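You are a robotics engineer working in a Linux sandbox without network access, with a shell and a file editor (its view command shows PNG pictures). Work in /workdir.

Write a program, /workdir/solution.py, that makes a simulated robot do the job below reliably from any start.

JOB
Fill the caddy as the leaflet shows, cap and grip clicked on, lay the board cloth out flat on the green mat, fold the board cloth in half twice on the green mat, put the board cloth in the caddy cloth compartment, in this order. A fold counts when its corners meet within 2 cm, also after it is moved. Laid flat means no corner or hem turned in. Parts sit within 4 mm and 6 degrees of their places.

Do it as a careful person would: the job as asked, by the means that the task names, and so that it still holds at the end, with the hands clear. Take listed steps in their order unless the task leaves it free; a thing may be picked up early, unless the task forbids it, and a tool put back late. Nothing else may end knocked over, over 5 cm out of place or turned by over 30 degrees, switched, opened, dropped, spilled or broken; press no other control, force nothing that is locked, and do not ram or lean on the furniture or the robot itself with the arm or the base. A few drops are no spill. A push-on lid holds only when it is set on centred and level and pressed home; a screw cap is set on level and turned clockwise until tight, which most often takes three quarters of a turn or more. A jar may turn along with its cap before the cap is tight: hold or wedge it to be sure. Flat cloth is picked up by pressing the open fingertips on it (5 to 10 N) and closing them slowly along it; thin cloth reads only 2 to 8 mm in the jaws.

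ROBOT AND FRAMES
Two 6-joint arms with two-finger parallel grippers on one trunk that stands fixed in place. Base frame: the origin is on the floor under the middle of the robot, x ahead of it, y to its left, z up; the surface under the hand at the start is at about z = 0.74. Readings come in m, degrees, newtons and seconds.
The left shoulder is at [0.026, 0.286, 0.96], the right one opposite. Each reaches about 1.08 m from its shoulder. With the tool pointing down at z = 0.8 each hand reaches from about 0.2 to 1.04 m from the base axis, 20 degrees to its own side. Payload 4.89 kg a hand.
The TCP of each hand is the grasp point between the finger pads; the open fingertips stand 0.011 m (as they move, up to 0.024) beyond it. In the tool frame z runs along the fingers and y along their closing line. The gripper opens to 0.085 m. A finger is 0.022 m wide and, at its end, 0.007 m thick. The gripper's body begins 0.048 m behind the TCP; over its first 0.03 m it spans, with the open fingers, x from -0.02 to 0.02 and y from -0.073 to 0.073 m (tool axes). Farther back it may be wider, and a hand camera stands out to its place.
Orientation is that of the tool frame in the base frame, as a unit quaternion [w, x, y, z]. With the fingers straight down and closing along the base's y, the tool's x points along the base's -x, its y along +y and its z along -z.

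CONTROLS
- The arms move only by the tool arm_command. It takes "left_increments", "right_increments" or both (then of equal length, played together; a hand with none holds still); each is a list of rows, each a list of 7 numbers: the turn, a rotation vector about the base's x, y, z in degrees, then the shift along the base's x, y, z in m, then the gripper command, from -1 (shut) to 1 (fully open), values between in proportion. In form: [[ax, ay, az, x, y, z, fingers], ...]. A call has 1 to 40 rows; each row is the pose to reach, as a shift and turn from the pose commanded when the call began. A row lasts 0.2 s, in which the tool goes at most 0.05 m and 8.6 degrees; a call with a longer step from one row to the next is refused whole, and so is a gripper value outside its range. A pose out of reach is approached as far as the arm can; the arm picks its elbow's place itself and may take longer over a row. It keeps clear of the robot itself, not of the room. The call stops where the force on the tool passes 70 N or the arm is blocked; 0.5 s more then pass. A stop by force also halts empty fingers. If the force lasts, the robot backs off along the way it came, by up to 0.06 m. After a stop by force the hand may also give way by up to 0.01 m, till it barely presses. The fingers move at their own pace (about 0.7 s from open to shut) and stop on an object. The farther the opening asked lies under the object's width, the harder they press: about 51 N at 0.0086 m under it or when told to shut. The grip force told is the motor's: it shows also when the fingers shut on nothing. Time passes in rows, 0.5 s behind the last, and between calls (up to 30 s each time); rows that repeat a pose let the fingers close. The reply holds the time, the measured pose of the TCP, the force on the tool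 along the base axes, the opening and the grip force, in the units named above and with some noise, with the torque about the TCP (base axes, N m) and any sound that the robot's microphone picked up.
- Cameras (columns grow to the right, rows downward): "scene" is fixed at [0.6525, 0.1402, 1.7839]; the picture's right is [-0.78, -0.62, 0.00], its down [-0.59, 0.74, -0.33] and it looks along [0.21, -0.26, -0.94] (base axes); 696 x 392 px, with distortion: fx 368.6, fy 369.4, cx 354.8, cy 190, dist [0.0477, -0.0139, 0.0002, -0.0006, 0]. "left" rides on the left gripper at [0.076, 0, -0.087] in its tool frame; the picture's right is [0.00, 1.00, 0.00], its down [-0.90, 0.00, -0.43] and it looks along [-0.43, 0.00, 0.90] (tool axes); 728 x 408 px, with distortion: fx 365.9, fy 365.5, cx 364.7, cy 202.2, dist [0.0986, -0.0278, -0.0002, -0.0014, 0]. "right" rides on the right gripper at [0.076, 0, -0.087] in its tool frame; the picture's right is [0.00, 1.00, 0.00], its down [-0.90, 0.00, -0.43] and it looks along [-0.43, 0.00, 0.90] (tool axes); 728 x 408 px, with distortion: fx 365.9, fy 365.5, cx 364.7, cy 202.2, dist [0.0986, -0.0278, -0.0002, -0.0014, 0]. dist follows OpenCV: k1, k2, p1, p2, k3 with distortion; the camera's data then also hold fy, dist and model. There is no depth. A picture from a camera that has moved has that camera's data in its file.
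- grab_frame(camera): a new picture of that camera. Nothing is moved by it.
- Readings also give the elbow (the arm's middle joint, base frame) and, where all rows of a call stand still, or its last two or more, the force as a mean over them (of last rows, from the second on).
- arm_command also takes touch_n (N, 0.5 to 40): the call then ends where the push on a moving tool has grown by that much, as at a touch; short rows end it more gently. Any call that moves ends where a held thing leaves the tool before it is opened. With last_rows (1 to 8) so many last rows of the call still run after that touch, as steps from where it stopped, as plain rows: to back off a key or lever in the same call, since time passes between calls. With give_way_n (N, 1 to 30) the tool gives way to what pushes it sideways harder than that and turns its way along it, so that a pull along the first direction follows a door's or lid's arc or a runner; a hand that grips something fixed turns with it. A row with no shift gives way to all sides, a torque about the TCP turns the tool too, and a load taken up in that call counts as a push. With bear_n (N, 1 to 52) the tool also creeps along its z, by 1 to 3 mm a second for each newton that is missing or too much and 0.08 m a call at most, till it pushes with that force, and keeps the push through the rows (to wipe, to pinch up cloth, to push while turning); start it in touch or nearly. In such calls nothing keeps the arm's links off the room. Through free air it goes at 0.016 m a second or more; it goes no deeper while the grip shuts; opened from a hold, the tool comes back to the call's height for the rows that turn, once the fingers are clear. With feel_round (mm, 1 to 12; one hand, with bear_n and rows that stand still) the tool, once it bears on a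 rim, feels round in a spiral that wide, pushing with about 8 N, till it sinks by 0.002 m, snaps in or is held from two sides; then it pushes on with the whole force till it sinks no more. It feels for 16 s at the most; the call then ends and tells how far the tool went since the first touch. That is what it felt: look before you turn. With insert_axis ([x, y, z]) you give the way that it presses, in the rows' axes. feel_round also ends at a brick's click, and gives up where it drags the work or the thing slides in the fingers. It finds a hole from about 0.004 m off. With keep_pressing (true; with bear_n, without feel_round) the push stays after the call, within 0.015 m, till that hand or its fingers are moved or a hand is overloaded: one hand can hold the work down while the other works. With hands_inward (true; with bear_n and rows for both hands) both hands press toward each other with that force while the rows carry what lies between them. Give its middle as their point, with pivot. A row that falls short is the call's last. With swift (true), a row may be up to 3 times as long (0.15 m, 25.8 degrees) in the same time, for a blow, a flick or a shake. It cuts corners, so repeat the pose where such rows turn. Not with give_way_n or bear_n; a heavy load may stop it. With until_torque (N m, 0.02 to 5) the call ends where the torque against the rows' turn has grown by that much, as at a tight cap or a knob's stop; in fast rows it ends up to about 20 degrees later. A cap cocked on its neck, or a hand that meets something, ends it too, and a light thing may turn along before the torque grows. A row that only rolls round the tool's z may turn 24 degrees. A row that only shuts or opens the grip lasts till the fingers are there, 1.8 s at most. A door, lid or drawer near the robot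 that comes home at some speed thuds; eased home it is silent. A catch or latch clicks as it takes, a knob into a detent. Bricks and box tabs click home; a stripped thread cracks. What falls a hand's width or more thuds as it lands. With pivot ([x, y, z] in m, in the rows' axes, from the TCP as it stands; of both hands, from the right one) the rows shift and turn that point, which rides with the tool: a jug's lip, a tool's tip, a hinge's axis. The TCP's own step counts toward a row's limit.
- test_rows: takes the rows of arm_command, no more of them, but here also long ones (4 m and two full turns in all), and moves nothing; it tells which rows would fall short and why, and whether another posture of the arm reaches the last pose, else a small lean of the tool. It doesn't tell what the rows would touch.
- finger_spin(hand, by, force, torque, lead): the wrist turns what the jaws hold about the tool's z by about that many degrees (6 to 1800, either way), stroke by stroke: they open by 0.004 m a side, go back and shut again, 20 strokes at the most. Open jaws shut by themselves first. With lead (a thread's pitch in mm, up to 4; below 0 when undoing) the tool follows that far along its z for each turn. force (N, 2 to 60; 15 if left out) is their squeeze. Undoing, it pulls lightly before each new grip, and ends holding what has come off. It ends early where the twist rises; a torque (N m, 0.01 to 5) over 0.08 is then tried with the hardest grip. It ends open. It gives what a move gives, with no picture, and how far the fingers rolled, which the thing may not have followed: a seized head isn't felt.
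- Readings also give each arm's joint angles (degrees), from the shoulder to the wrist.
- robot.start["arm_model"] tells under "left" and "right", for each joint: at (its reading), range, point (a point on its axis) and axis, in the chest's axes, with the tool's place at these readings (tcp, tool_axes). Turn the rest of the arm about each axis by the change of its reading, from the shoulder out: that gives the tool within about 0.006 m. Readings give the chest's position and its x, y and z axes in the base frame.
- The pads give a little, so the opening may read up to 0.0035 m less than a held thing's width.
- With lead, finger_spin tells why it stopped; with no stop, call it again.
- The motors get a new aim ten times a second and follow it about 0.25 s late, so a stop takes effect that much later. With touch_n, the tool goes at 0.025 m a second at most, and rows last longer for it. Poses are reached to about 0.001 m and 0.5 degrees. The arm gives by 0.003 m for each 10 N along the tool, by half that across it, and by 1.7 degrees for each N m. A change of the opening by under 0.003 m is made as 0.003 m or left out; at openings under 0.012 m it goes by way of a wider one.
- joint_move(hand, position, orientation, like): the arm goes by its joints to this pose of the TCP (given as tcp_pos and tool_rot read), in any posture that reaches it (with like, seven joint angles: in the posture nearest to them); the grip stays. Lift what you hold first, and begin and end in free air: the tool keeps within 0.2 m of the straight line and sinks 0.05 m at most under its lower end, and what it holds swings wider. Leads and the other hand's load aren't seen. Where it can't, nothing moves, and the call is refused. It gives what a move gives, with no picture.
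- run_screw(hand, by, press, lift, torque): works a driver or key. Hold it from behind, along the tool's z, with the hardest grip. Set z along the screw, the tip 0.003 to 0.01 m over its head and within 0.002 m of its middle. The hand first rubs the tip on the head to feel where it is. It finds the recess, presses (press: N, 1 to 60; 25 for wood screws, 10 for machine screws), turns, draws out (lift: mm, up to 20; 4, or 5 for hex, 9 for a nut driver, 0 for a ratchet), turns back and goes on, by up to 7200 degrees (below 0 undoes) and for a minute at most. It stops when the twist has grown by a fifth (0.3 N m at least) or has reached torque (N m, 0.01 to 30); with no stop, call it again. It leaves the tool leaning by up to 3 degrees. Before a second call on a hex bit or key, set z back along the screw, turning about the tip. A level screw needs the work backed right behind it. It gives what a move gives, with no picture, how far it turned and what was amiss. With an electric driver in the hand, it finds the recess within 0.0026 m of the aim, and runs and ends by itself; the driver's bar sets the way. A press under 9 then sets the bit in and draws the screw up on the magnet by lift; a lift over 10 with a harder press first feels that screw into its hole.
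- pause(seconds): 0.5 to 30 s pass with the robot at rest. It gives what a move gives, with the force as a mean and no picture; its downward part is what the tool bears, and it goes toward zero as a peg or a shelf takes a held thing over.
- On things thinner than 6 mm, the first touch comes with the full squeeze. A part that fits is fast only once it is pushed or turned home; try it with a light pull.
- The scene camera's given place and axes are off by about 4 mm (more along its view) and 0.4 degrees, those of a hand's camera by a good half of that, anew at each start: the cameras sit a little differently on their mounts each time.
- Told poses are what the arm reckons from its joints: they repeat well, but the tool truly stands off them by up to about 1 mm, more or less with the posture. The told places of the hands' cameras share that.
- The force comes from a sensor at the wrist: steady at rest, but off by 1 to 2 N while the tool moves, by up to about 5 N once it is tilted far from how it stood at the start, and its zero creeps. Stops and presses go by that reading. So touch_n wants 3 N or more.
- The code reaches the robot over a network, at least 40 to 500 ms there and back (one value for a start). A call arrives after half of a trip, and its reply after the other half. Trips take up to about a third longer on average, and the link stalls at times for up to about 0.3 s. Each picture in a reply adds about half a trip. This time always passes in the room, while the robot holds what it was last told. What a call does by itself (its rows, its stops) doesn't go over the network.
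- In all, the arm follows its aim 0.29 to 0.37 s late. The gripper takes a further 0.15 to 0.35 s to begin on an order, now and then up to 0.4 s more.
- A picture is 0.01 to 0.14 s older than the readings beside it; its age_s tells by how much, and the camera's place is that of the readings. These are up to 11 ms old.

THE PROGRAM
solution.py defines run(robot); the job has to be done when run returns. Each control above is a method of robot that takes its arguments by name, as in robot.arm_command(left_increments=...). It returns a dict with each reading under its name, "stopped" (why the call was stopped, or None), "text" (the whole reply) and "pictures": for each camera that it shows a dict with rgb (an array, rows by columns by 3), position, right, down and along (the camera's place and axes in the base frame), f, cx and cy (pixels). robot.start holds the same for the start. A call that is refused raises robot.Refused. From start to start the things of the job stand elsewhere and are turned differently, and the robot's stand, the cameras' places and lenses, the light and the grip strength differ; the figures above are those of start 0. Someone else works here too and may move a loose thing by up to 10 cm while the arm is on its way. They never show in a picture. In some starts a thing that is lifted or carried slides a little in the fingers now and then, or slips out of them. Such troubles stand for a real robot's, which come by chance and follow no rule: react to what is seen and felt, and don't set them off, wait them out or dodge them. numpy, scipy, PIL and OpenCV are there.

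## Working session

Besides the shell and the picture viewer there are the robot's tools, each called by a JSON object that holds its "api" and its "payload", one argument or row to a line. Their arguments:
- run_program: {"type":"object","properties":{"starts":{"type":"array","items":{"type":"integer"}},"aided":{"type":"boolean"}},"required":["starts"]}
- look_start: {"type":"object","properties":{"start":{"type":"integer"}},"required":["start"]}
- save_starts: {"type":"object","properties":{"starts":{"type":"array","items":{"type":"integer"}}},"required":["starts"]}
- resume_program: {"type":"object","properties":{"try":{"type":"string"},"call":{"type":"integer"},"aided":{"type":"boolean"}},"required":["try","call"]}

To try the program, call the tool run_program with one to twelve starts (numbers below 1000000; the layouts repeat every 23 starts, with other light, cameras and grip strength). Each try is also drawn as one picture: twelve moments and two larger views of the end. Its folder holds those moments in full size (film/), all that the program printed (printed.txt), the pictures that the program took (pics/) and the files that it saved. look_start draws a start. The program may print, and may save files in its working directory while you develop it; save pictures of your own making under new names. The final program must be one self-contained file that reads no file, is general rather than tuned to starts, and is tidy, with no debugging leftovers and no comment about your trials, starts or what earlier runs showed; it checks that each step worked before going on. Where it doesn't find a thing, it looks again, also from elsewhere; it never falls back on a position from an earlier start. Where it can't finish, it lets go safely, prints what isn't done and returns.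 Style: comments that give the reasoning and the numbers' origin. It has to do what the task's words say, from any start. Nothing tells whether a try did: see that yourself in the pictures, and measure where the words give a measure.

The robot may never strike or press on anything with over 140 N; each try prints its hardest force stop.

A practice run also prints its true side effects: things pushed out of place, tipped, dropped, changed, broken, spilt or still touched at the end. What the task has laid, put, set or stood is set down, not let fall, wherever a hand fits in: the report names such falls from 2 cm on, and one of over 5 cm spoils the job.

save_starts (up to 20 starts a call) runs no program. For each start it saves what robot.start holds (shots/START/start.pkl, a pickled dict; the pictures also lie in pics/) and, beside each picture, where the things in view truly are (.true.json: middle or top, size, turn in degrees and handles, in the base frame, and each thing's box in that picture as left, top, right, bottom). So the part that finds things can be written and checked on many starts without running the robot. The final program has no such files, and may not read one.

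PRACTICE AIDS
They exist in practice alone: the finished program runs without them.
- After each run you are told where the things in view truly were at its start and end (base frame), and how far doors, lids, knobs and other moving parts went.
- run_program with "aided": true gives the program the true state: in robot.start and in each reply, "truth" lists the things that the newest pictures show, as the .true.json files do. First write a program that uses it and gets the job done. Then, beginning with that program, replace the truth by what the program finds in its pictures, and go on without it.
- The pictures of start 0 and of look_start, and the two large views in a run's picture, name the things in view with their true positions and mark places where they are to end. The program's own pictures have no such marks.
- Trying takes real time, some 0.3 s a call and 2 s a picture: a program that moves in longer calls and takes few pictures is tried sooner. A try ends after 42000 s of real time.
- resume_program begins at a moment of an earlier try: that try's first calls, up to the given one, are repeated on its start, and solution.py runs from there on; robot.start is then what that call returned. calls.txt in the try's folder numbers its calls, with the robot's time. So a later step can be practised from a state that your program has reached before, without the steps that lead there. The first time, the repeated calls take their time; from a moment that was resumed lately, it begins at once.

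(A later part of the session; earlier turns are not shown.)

```bash
cd /workdir; ls; ls src dev; wc -l src/*.py; ls runs/054_start9; cat src/t_lib.py; cat src/t_f.py
```

```text
__pycache__
dev
pics
runs
shots
solution.py
src
start0
dev:
a.png
b.png
build.sh
c1.py
chk.py
cl.py
core.py
e1.py
e10.py
e11.py
e12.py
e13.py
e14.py
e15.py
e16.py
e17.py
e18.py
e19.py
e2.py
e20.py
e21.py
e22.py
e23.py
e3.py
e4.py
e5.py
e6.py
e7.py
e8.py
e9.py
g1.py
g2.py
k1.py
k2.py
lay.py
lib0.py
m1.py
m2.py
rect.py
sheet.py
sheet0.png
sheet1.png
sheet2.png
sheet3.png
showc.py
sub.py
tile.py
v.py
v1.py
v10.py
v11.py
v12.py
v2.py
v3.py
v4.py
v5.py
v6.py
v7.py
v8.py
v9.py
w1.py
w2.py
w3.py
w4.py

src:
a_base.py
b_things.py
c_eyes.py
c_see.py
d_kit.py
t_drag.py
t_f.py
t_kit.py
t_lib.py
t_survey.py
t_truth.py
z_dbg.py
  274 src/a_base.py
  150 src/b_things.py
  245 src/c_eyes.py
  235 src/c_see.py
  483 src/d_kit.py
    7 src/t_drag.py
   28 src/t_f.py
    8 src/t_kit.py
   38 src/t_lib.py
   24 src/t_survey.py
   46 src/t_truth.py
   12 src/z_dbg.py
 1550 total
calls.txt
film
film.png
log.txt
pics
printed.txt
solution.py
v001_left.pkl
v001_left.png
v002_left.pkl
v002_left.png
v003_scene.pkl
v003_scene.png
v004_left.pkl
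v004_left.png
v005_scene.pkl
v005_scene.png
v006_left.pkl
v006_left.png
v007_left.pkl
v007_left.png
v008_scene.pkl
v008_scene.png
v009_left.pkl
v009_left.png
v010_right.pkl
v010_right.png
v011_scene.pkl
v011_scene.png
def tips(xyz, R, gap=0.):
    return np.array(xyz, float) - tip(gap) * R[:, 2], R
def tipof(arms, h): return arms.pos(h) + tip(0) * arms.rot(h)[:, 2]
def true_cloth(arms, tag='', cam='scene'):
    arms.picture(cam); t = [t for t in arms.truth if t['name'] == 'board cloth'][0]; C = np.array(t['own_corners'])
    dbg(tag, C.round(4).tolist(), t['lies_open'], t['top_z'], 'sides', norm(C - np.roll(C, 1, 0)).round(3), 'spread %.4f' % max(norm(a - b) for a in C for b in C), loud=True)
    return C
def orange_outline(eyes, hand, c, dist=0.3, spin=-90, half=0.22):
    eyes.arms.gap[hand] = OPEN
    P = eyes.look(hand, at(c, 0.74), spin, dist); plan = Plan(np.array(c[:2]) - half, np.array(c[:2]) + half, 0.001)
    m = plan.votes([P], 'orange', 0.745) > 0.5
    cs = max(cv2.findContours(np.uint8(m), cv2.RETR_EXTERNAL, cv2.CHAIN_APPROX_NONE)[0], key=cv2.contourArea)[:, 0]
    return plan.xy[cs[:, 1], cs[:, 0]]
def drag(arms, pts, Rs, by, force, gap=0., step=0.008):
    for h in pts: arms.gap[h] = gap
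    arms.go({h: [tips(at(pts[h], 0.83), Rs[h], gap), tips(at(pts[h], 0.765), Rs[h], gap)] for h in pts})
    for h in pts: arms.move(h, tips(at(pts[h], 0.735), Rs[h], gap), touch_n=4)
    p0 = {h: tipof(arms, h) for h in pts}
    arms.go({h: (arms.pos(h) + by[h], None) for h in pts}, step=step, hold=2, bear_n=force, insert_axis=[0, 0, -1])
    print('dragged', [(h, (tipof(arms, h) - p0[h]).round(4).tolist(), arms.force(h).tolist()) for h in pts], arms.last['time'])
    arms.go({h: (arms.pos(h) + [0, 0, 0.08], None) for h in pts})
class Pair:
    """Both hands as one rigid body, about the middle between their fingertips."""
    def __init__(s, arms, R0=None):
        s.arms = arms; T = {h: tipof(arms, h) for h in HANDS}; s.m = (T[LEFT] + T[RIGHT]) / 2
        s.T = {h: T[h] - s.m for h in HANDS}; s.R = R0 or {h: arms.rot(h) for h in HANDS}
    def pose(s, h, x, y, z, tilt=0, spin=0):
        M = ry(-tilt) @ rz(spin); return tips(np.array([x, y, z]) + M @ s.T[h], M @ s.R[h])
    def go(s, stops, **kw): return s.arms.go({h: [s.pose(h, *q) for q in stops] for h in HANDS}, **kw)
def release(arms, by, gap, n=5, hands=HANDS):
    arms.send({h: [(arms.pos(h) + np.array(by) * min(k, n) / n, arms.rot(h)) for k in range(1, n + 3)] for h in hands}, {h: [gap * min(k, n) / n for k in range(1, n + 3)] for h in hands})
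def edge(R, gap, xy, z):
    s = np.sign(-R[2, 0]) if abs(R[2, 0]) > 0.02 else 0
    return (at(xy, z) - tip(gap) * R[:, 2] - s * 0.011 * R[:, 0], R)
def init(robot):
    arms = Arms(robot)
    for h in HANDS: arms.gap[h] = arms.opening(h) if arms.opening(h) > 0.012 else 0
    return arms, Eyes(arms)
def spine(O):
    y = (O[:, 1].max() + O[:, 1].min()) / 2
    return O[abs(O[:, 1] - y) < 0.02, 0].min(), y
def run(robot):
    arms, eyes = init(robot); L, Rr = HANDS
    O = orange_outline(eyes, LEFT, [0.77, 0.01], 0.3); x, y = spine(O); print(x, y)
    for G, F, dx, lean in ((0.055, 8, 0.004, 10), (0.055, 20, 0.004, 10), (0.08, 10, 0.004, 10), (0.08, 25, 0.004, 10), (0.06, 10, 0.004, 0), (0.06, 10, 0.012, 10)):
        R = tool(0, lean); arms.gap[L] = G; q = [x + dx + (0.011 if lean == 0 else 0), y]
        arms.move(L, edge(R, G, q, 0.80), edge(R, G, q, 0.765)); arms.move(L, edge(R, G, q, 0.735), touch_n=4)
        arms.grip({L: 0}, rows=int(G / 0.007), hold=2, bear_n=F, insert_axis=[0, 0, -1]); print(G, F, arms.opening(L)); true_cloth(arms, 'dart', L)
        if arms.opening(L) > 0.001: break
        arms.shift(L, [0, 0, 0.04])
    else: return
    p = arms.pos(L); arms.move(L, (p + [0, 0, 0.006], R), (p + [0.556 - x, 0, 0.004], R), step=0.012, hold=1); true_cloth(arms, 'pulled')
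    arms.grip({L: 0.04}, rows=3); arms.shift(L, [0, 0, 0.1])
    O = orange_outline(eyes, LEFT, [0.64, 0.01], 0.3); x, y = spine(O); print(x, y, O.min(0), O.max(0)); true_cloth(arms, 'edge')
    pose = lambda h, x, y, z, T, g=0.: tips([x, y - SIDE[h] * 0.059, z], ry(-T) @ tool(SIDE[h] * 90, 11), g)
    y -= 0.003; arms.gap.update({L: 0.05, Rr: 0.05})
    arms.go({h: [pose(h, 0.56, y - SIDE[h] * 0.05, 0.9, 40), pose(h, 0.53, y, 0.80, 65), pose(h, 0.53, y, 0.745, 65), pose(h, 0.580, y, 0.743, 65)] for h in HANDS}, step=0.025, hold=1)
    true_cloth(arms, 'around', L)
    arms.grip({h: 0 for h in HANDS}, rows=5, hold=2); print([(arms.opening(h), arms.force(h)) for h in HANDS]); true_cloth(arms, 'faces', L)
    arms.go({h: [pose(h, 0.59, y, 0.78, 55), pose(h, 0.63, y, 0.85, 30), pose(h, 0.68, y, 0.92, 15)] for h in HANDS}, step=0.02, hold=2); true_cloth(arms, 'hang')
    cx, cy = 0.705, -0.298
    arms.go({h: pose(h, cx + 0.07, cy, 0.92, 15) for h in HANDS}, step=0.03, hold=2, ease=True)
    arms.go({h: [pose(h, cx + x, cy, z, t) for x, z, t in [(0.07, 0.87, 15), (0.04, 0.85, 15), (0.005, 0.82, 20), (-0.03, 0.78, 28), (-0.045, 0.76, 30)]] for h in HANDS}, step=0.015, hold=1); true_cloth(arms, 'down', L)
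    arms.grip({h: 0.022 for h in HANDS}, rows=2)
    arms.go({h: [(arms.pos(h) + [-0.022, 0, 0.034], None), (arms.pos(h) + [-0.04, 0, 0.12], None)] for h in HANDS}, step=0.02); arms.move(L, PARK[L])
    O = orange_outline(eyes, Rr, [cx, cy], 0.3, 90); true_cloth(arms, 'stowed')
```

```bash
cd /workdir; cat src/a_base.py src/z_dbg.py src/b_things.py
```

```text
"""Fill the board-care caddy, then spread, fold and stow the board cloth.

Lengths are in metres, angles in degrees, forces in newtons, all in the base frame.
A pose is a pair (position, rotation matrix).
"""
import cv2
import numpy as np
from scipy.optimize import linear_sum_assignment
from scipy.spatial.transform import Rotation
np.set_printoptions(precision=4, suppress=True, linewidth=170)  #DBG

LEFT, RIGHT = HANDS = ('left', 'right')
SIDE = {LEFT: -1, RIGHT: 1}
TABLE = 0.74
UP = np.array([0., 0., 1.])


class Trouble(Exception):
    """A step that did not work, even after it was tried again."""


# ---------------------------------------------------------------- geometry

def unit(v):
    v = np.asarray(v, float)
    return v / np.maximum(np.linalg.norm(v, axis=-1, keepdims=True), 1e-12)


def norm(v):
    return np.linalg.norm(v, axis=-1)


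def turn(vector):
    return Rotation.from_rotvec(vector, degrees=True).as_matrix()


def turn_of(R):
    return Rotation.from_matrix(R).as_rotvec(degrees=True)


def rx(angle):
    return turn(np.multiply.outer(angle, [1., 0., 0.]))


def ry(angle):
    return turn(np.multiply.outer(angle, [0., 1., 0.]))


def rz(angle):
    return turn(np.multiply.outer(angle, UP))


def at(xy, z):
    return np.array([xy[0], xy[1], z], float)


def bearing(v):
    return np.degrees(np.arctan2(v[1], v[0]))


def heading(angle):
    return np.array([np.cos(np.radians(angle)), np.sin(np.radians(angle))])


def wrap(angle, period=360):
    return (angle + period / 2) % period - period / 2


def grid(*axes):
    """Every combination of the given values, one to a row."""
    return np.stack(np.meshgrid(*axes, indexing='ij'), -1).reshape(-1, len(axes)).astype(float)


def tool(spin=0., lean=0., roll=0.):
    """Fingers down, leaning toward the bearing `spin`, with the camera on the side behind."""
    return rz(spin) @ ry(-np.asarray(lean)) @ rx(roll) @ np.diag([-1., 1., -1.])


# ---------------------------------------------------------------- the arms' shape

# From robot.start["arm_model"]: the first joints stand here, upper arm and forearm span 0.817,
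# the wrist is set off by 0.134 and 0.1, and the TCP lies 0.242 beyond it.
BASE = {LEFT: np.array([0.06, 0.42, 0.96]), RIGHT: np.array([0.06, -0.42, 0.96])}
MAX_STRETCH, MAX_ROLL = 0.806, 172
CAMERA, SIGHT = np.array([0.076, 0., -0.087]), unit([-0.43, 0., 0.90])
OPEN = 0.085


def wrist(hand, p, z):
    """The wrist's centre, the normal of the arm's plane and the middle wrist joint's axis."""
    centre = p - 0.242 * z
    d = centre - BASE[hand]
    offset = np.arcsin(np.minimum(0.134 / np.hypot(d[..., 0], d[..., 1]), 1))
    swing = np.arctan2(d[..., 1], d[..., 0]) - SIDE[hand] * offset
    normal = np.stack([-np.sin(swing), np.cos(swing), 0 * swing], -1)
    return centre, normal, unit(np.cross(z, normal))


def posture(hand, p, R):
    """How far the arm is stretched, and how far its last joint is rolled."""
    z, x = R[..., 2], R[..., 0]
    centre, normal, axis = wrist(hand, p, z)
    stretch = norm(centre - 0.1 * axis - SIDE[hand] * 0.134 * normal - BASE[hand])
    return stretch, np.degrees(np.arctan2((np.cross(axis, x) * z).sum(-1), -(axis * x).sum(-1)))


def in_reach(hand, p, R):
    stretch, roll = posture(hand, p, R)
    return (stretch < MAX_STRETCH) & (abs(roll) < MAX_ROLL)


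def rolled(hand, p, z, roll):
    """The orientation that has its fingers along z and the last joint at that roll."""
    x = turn(-z * roll) @ -wrist(hand, p, z)[2]
    return np.stack([x, np.cross(z, x), z], -1)


def tip(gap):
    """How far the fingertips stand beyond the TCP: they swing on 57 mm links, 11 to 24.5 mm."""
    return -0.0323 + np.sqrt(0.057 ** 2 - (gap / 2 - 0.005) ** 2)


def clearance(hand, p, R, gap, balls):
    """For each pose, the least room between the hand or forearm and the balls (x, y, z, radius)."""
    if not len(balls):
        return np.ones(len(p))
    X = balls[:, :3].astype(np.float32)
    q = ((X - p[:, None]) @ R).astype(np.float32)
    q[..., 1] = abs(q[..., 1])

    def box(low, high):
        return norm(np.maximum(np.maximum(np.float32(low) - q, q - np.float32(high)), 0))

    def link(a, b):
        d, e = X - a[:, None], (b - a)[:, None]
        share = np.clip((d * e).sum(-1) / (e * e).sum(-1), 0, 1)
        return norm(d - share[..., None] * e) - 0.045

    centre, normal, axis = wrist(hand, p, R[..., 2])
    bend = centre - 0.1 * axis
    forearm = bend - SIDE[hand] * 0.134 * normal
    barrel = np.hypot(np.maximum(norm(q[..., :2]) - 0.039, 0),
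                      np.maximum(abs(q[..., 2] + 0.18) - 0.105, 0))
    room = np.min([box([-0.011, gap / 2, -0.03], [0.011, gap / 2 + 0.012, tip(gap)]),  # fingers
                   box([-0.02, 0, -0.08], [0.02, gap / 2 + 0.03, -0.03]),              # knuckles
                   box([0.03, 0, -0.125], [0.10, 0.022, -0.07]),                       # camera
                   box([-0.056, 0, -0.128], [0, 0.018, -0.084]),                       # plug box
                   barrel, link(centre + 0.02 * axis, bend), link(bend, forearm),
                   link(forearm, forearm + 0.2 * unit(BASE[hand] - forearm))], 0)
    return (room - balls[:, 3]).min(1)


def lowest(p, R, gap):
    """The height of the hand's lowest point."""
    corners = np.vstack([grid([-0.011, 0.011], [-gap / 2 - 0.007, gap / 2 + 0.007], [tip(gap)]),
                         grid([-0.02, 0.02], [-gap / 2 - 0.03, gap / 2 + 0.03], [-0.03]),
                         grid([-0.056, 0.10], [-0.022, 0.022], [-0.075]),
                         grid([-0.04, 0.04], [-0.04, 0.04], [-0.08, -0.28])])
    return p[..., 2] + (R[..., 2, :] @ corners.T).min(-1)


# ---------------------------------------------------------------- moving

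class Arms:
    """Moves to poses in the base frame, on top of the robot's rows of increments."""

    def __init__(self, robot):
        self.robot, self.last = robot, robot.start
        self.gap = {hand: OPEN for hand in HANDS}   # the openings asked for
        self.heard = ''

    def pos(self, hand):
        return np.array(self.last[hand + '_tcp_pos'])

    def rot(self, hand):
        return Rotation.from_quat(np.roll(self.last[hand + '_tool_rot'], -1)).as_matrix()

    def pose(self, hand):
        return self.pos(hand), self.rot(hand)

    def opening(self, hand):
        return self.last[hand + '_finger_gap']

    def force(self, hand):
        return np.array(self.last.get(hand + '_mean force', self.last[hand + '_force']))

    def torque(self, hand):
        return np.array(self.last[hand + '_wrist_torque'])

    def send(self, paths, gaps=None, **options):
        """Play one pose to a row for each hand. True if every row was reached."""
        gaps, done = gaps or {}, 0
        count = len(next(iter(paths.values())))
        finished = True
        while done < count and finished:
            rows = {}
            for hand, path in paths.items():
                p0, R0 = self.pose(hand)
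                rows[hand] = []
                for k in range(done, min(done + 40, count)):
                    swing = turn_of(path[k][1] @ R0.T)
                    if norm(swing) > 165:   # a rotation vector would jump at half a turn
                        break
                    gap = gaps[hand][k] if hand in gaps else self.gap[hand]
                    rows[hand].append([*map(float, swing), *map(float, path[k][0] - p0),
                                       float(np.clip(2 * gap / OPEN - 1, -1, 1))])
            size = min(map(len, rows.values()))
            self.last = self.robot.arm_command(
                **{hand + '_increments': rows[hand][:size] for hand in rows}, **options)
            done += size
            self.heard += ''.join(line for line in self.last['text'].splitlines() if 'heard' in line)
            finished = not self.last['stopped'] and 'out of reach' not in self.last['text']
            self.tell(options)  #DBG
        self.gap.update({hand: gaps[hand][-1] for hand in gaps})
        return finished

    def tell(self, options):  #DBG
        for l in self.last['text'].split('\n'):  #DBG
            if 'force on the tool changed' in l or ('touch_n' in options and 'touch' in l and 'sound' not in l): continue  #DBG
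            if any(w in l for w in ('reach', 'sound', 'heard', 'stopped', 'click', 'went', 'left the')): dbg('   !', self.last['time'], l[:230])  #DBG

    def go(self, ways, step=0.045, hold=0, ease=False, **options):
        """Move each hand through its poses in straight lines, `step` to a row.

        The last joint's roll is blended, so that it never winds past its end. `hold` rows of
        standing still follow. An orientation of None keeps the one before.
        """
        ways = {hand: [way] if isinstance(way, tuple) else way for hand, way in ways.items()}
        paths = {hand: [] for hand in ways}
        now = {hand: self.pose(hand) for hand in ways}
        for leg in zip(*ways.values()):
            goal = {hand: (np.array(p, float), now[hand][1] if R is None else R)
                    for hand, (p, R) in zip(ways, leg)}
            rolls = {hand: (posture(hand, *now[hand])[1], posture(hand, *goal[hand])[1])
                     for hand in ways}
            count = 1
            for hand in ways:
                length = norm(goal[hand][0] - now[hand][0])
                swing = np.degrees(np.arccos(min(1, now[hand][1][:, 2] @ goal[hand][1][:, 2])))
                # A row may turn by 8.6 degrees; the arm's own swing adds to the roll.
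                count = max(count, length / step,
                            (abs(rolls[hand][1] - rolls[hand][0]) + swing) / 7.5 + 15 * length)
            count = int(np.ceil(count * (1.5 if ease else 1)))
            for hand in ways:
                (p0, R0), (p1, R1), (roll0, roll1) = now[hand], goal[hand], rolls[hand]
                for t in np.arange(1, count + 1) / count:
                    t = t * t * (3 - 2 * t) if ease else t
                    p, z = p0 + t * (p1 - p0), unit(R0[:, 2] + t * (R1[:, 2] - R0[:, 2]))
                    paths[hand].append((p, rolled(hand, p, z, roll0 + t * (roll1 - roll0))))
            now = goal
        return self.send({hand: path + path[-1:] * hold for hand, path in paths.items()}, **options)

    def move(self, hand, *poses, **options):
        return self.go({hand: list(poses)}, **options)

    def travel(self, hand, *poses):
        """Move through free air, and come to rest."""
        if not self.move(hand, *poses, hold=1) and self.last['stopped']:
            raise Trouble(f'the {hand} hand was stopped on its way')

    def shift(self, hand, by, **options):
        return self.move(hand, (self.pos(hand) + by, None), **options)

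    def grip(self, gaps, rows=1, hold=0, **options):
        """Bring the jaws to these openings, evenly over so many rows."""
        steps = {hand: [*np.linspace(self.gap[hand], gap, rows + 1)[1:], *[gap] * hold]
                 for hand, gap in gaps.items()}
        return self.send({hand: [self.pose(hand)] * (rows + hold) for hand in gaps}, steps, **options)

    def picture(self, camera):
        reply = self.robot.grab_frame(camera=camera)
        self.truth = reply.get('truth')  #DBG
        keep(self, reply['pictures'][camera], camera)  #DBG
        return reply['pictures'][camera]
import pickle, os  #DBG
_LOG = []  #DBG
_N = [0]  #DBG
def dbg(*a, loud=False):  #DBG
    line = ' '.join(('%.4f' % x if isinstance(x, float) else str(x)) for x in a)  #DBG
    open('log.txt', 'a').write(line + '\n')  #DBG
    if loud: print(line)  #DBG
def keep(arms, pic, camera):  #DBG
    _N[0] += 1; name = 'v%03d_%s' % (_N[0], camera)  #DBG
    cv2.imwrite(name + '.png', pic['rgb'][:, :, ::-1])  #DBG
    pickle.dump(dict({k: v for k, v in pic.items() if k != 'rgb'}, truth=arms.truth, camera=camera, state={k: v for k, v in arms.last.items() if k.startswith(('left', 'right', 'time'))}), open(name + '.pkl', 'wb'))  #DBG
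    dbg('  pic', name, arms.last['time'])  #DBG
# ---------------------------------------------------------------- the things of the kit
# Sizes were measured in close-ups from the hand camera. Each thing's origin is the middle
# of its foot, with z up.

def ring(radius, z, x=0., y=0., count=32):
    angles = np.arange(count) * 2 * np.pi / count
    return np.stack([x + radius * np.cos(angles), y + radius * np.sin(angles), z + 0 * angles], 1)


def balls_along(xs, ys, zs, radius):
    points = grid(xs, ys, zs)
    return np.c_[points, np.full(len(points), radius)]


class Shape:
    """A part: its convex outline, the balls that stand for it as an obstacle, and its grip."""

    def __init__(self, colour, outline, balls, width, height, length=None, grip_z=None,
                 plain=(), printed=(), foot=-1.):
        self.colour, self.outline, self.balls = colour, outline, balls
        self.width, self.height = width, height
        self.length = length     # boxes only: along their x
        self.grip_z = grip_z     # tall parts only: where the TCP takes them
        self.plain = plain       # round parts only: heights that show the pure colour
        self.printed = printed   # spans of height where print or a white piece breaks the outline
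        self.foot = foot         # seen from above, the outline below this is lost in glare and shadow


def box_shape(colour, height, inset=0.):
    half = np.array([0.0545, 0.0235])
    outline = np.vstack([grid(*np.outer(half - inset, [-1, 1]), [0]),
                         grid(*np.outer(half, [-1, 1]), [0.008, height])])
    balls = balls_along(np.linspace(-0.047, 0.047, 7), [-0.016, 0, 0.016], [0.014], 0.009)
    return Shape(colour, outline, balls, 2 * half[1], height, length=2 * half[0], foot=height - 0.005)


def round_shape(colour, profile, height, **more):
    radius = max(r for r, _ in profile)
    zs = np.arange(height - 0.006, 0, -0.012)
    balls = balls_along([0], [0], zs, radius)
    balls[:, 3] = np.interp(zs, [z for _, z in profile], [r for r, _ in profile])
    outline = np.vstack([ring(r, z) for r, z in profile])
    return Shape(colour, outline, balls, 2 * radius, height, **more)


PENS = ('black pen', 'blue pen', 'red pen', 'green pen')
PEN_BAND = 0.098    # the white ring under a pen's cap
SHAPES = {
    'pad': box_shape('black', 0.014, inset=0.0009),
    'grip': box_shape('yellow', 0.022),
    'bottle': round_shape('teal', [(0.02, 0.001), (0.02, 0.076), (0.0175, 0.084), (0.0125, 0.089)],
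                          0.116, grip_z=0.076, plain=(0.01, 0.07, 0.08),
                          printed=[(0.008, 0.062), (0.086, 1)], foot=0.01),
    'cap': round_shape('teal', [(0.0125, 0), (0.0125, 0.029), (0.0115, 0.03)], 0.03, plain=(0.01, 0.028)),
    **{pen: round_shape(pen.split()[0], [(0.0078, 0), (0.0078, 0.131), (0.0065, 0.134)], 0.134,
                        grip_z=0.121, plain=(0.115, 0.135), printed=[(0.029, 0.104)])
       for pen in PENS},
}
BOTTLE_NECK = np.vstack([ring(0.012, 0.089), ring(0.011, 0.103), ring(0.006, 0.116)])
RACK_FLOOR, RACK_TOP = 0.005, 0.031

# The caddy: a cloth compartment at -y, and at +y a block with the holes.
CADDY_HALF, CADDY_TOP, CADDY_FLOOR = np.array([0.105, 0.156]), 0.036, 0.004
COMPARTMENT = np.array([0., -0.052, CADDY_FLOOR])
RECESS, BOTTLE_HOLE = np.array([-0.0342, 0.0815, 0.031]), np.array([0.074, 0.104, 0.005])
PEN_HOLES = [np.array([-0.082 + 0.036 * k, 0.134, 0.005]) for k in range(4)]
DOTS = [at(hole - [0, 0.0174, 0], CADDY_TOP) for hole in PEN_HOLES]
CADDY_MARKS = [*(ring(0.00865, CADDY_TOP - 0.001, *hole[:2]) for hole in PEN_HOLES),
               *(ring(0.0043, CADDY_TOP, *dot[:2]) for dot in DOTS),
               ring(0.021, CADDY_TOP - 0.001, *BOTTLE_HOLE[:2])]
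MAT_HALF, MAT_Z = np.array([0.183, 0.167]), TABLE + 0.002
CADDY_BALLS = np.vstack([
    balls_along([-0.102, 0.102], np.arange(-0.153, 0.05, 0.017), [0.026], 0.006),
    balls_along(np.linspace(-0.102, 0.102, 13), [-0.153], [0.026], 0.006),
    balls_along(np.linspace(-0.095, 0.095, 10), np.linspace(0.057, 0.146, 5), [0.024], 0.012)])


class Thing:
    def __init__(self, name, p, R=None, sunk=-1., contents=()):
        self.name, self.p = name, np.array(p, float)
        self.R = np.eye(3) if R is None else R
        self.shape = SHAPES.get(name)
        self.sunk = sunk            # up to this height it is out of sight in a hole
        self.contents = contents    # the things that it carries, in its own frame
        self.match = self.views = 0

    def rated(self, match, views):
        self.match, self.views = match, views
        return self

    @property
    def yaw(self):
        return bearing(self.R[:, 0])

    @property
    def upright(self):
        return self.R[2, 2] > 0.95

    @property
    def across(self):
        """The level axis at right angles to its length."""
        return unit(np.cross(UP, self.R[:, 0 if self.shape.length else 2]))

    @property
    def middle(self):
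        return self.place([0, 0, self.shape.height / 2] if self.shape else [0, 0, 0])

    def place(self, local):
        """Points of the thing's own frame in the base frame."""
        return self.p + np.asarray(local, float) @ self.R.T

    def posed(self, p, R):
        return Thing(self.name, p, R, self.sunk, self.contents)

    def out_of(self, p, R):
        """This thing, given in the frame (p, R), in the base frame."""
        return self.posed(p + R @ self.p, R @ self.R)

    def into(self, p, R):
        return self.posed(R.T @ (self.p - p), R.T @ self.R)

    def carried(self):
        return [thing.out_of(self.p, self.R) for thing in self.contents]

    def moved(self, by):
        """The same thing, shifted by[:3] and turned by[3:] about its middle."""
        swing, middle = turn(by[3:]), self.middle
        return self.posed(middle + by[:3] + swing @ (self.p - middle), swing @ self.R)

    def pieces(self):
        """The convex pieces by which it is known in a picture, with their colours."""
        if self.name == 'caddy':
            return [(mark, 'mark') for mark in CADDY_MARKS]
        if self.name == 'mat':
            return [(grid(*np.outer(MAT_HALF, [-1, 1]), [0]), 'mat')]
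        return [(self.shape.outline, self.shape.colour)]

    def hides(self, other, eye):
        return (self.shape is not None and self.name != other.name
                and (other.shape is None or norm(self.middle - eye) < norm(other.middle - eye)))

    def balls(self):
        local = CADDY_BALLS if self.name == 'caddy' else self.shape.balls
        return np.c_[self.place(local[:, :3]), local[:, 3]]


def room_between(balls, others):
    if not len(others):
        return 1.
    return (norm(balls[:, None, :3] - others[:, :3]) - balls[:, None, 3] - others[:, 3]).min()
```

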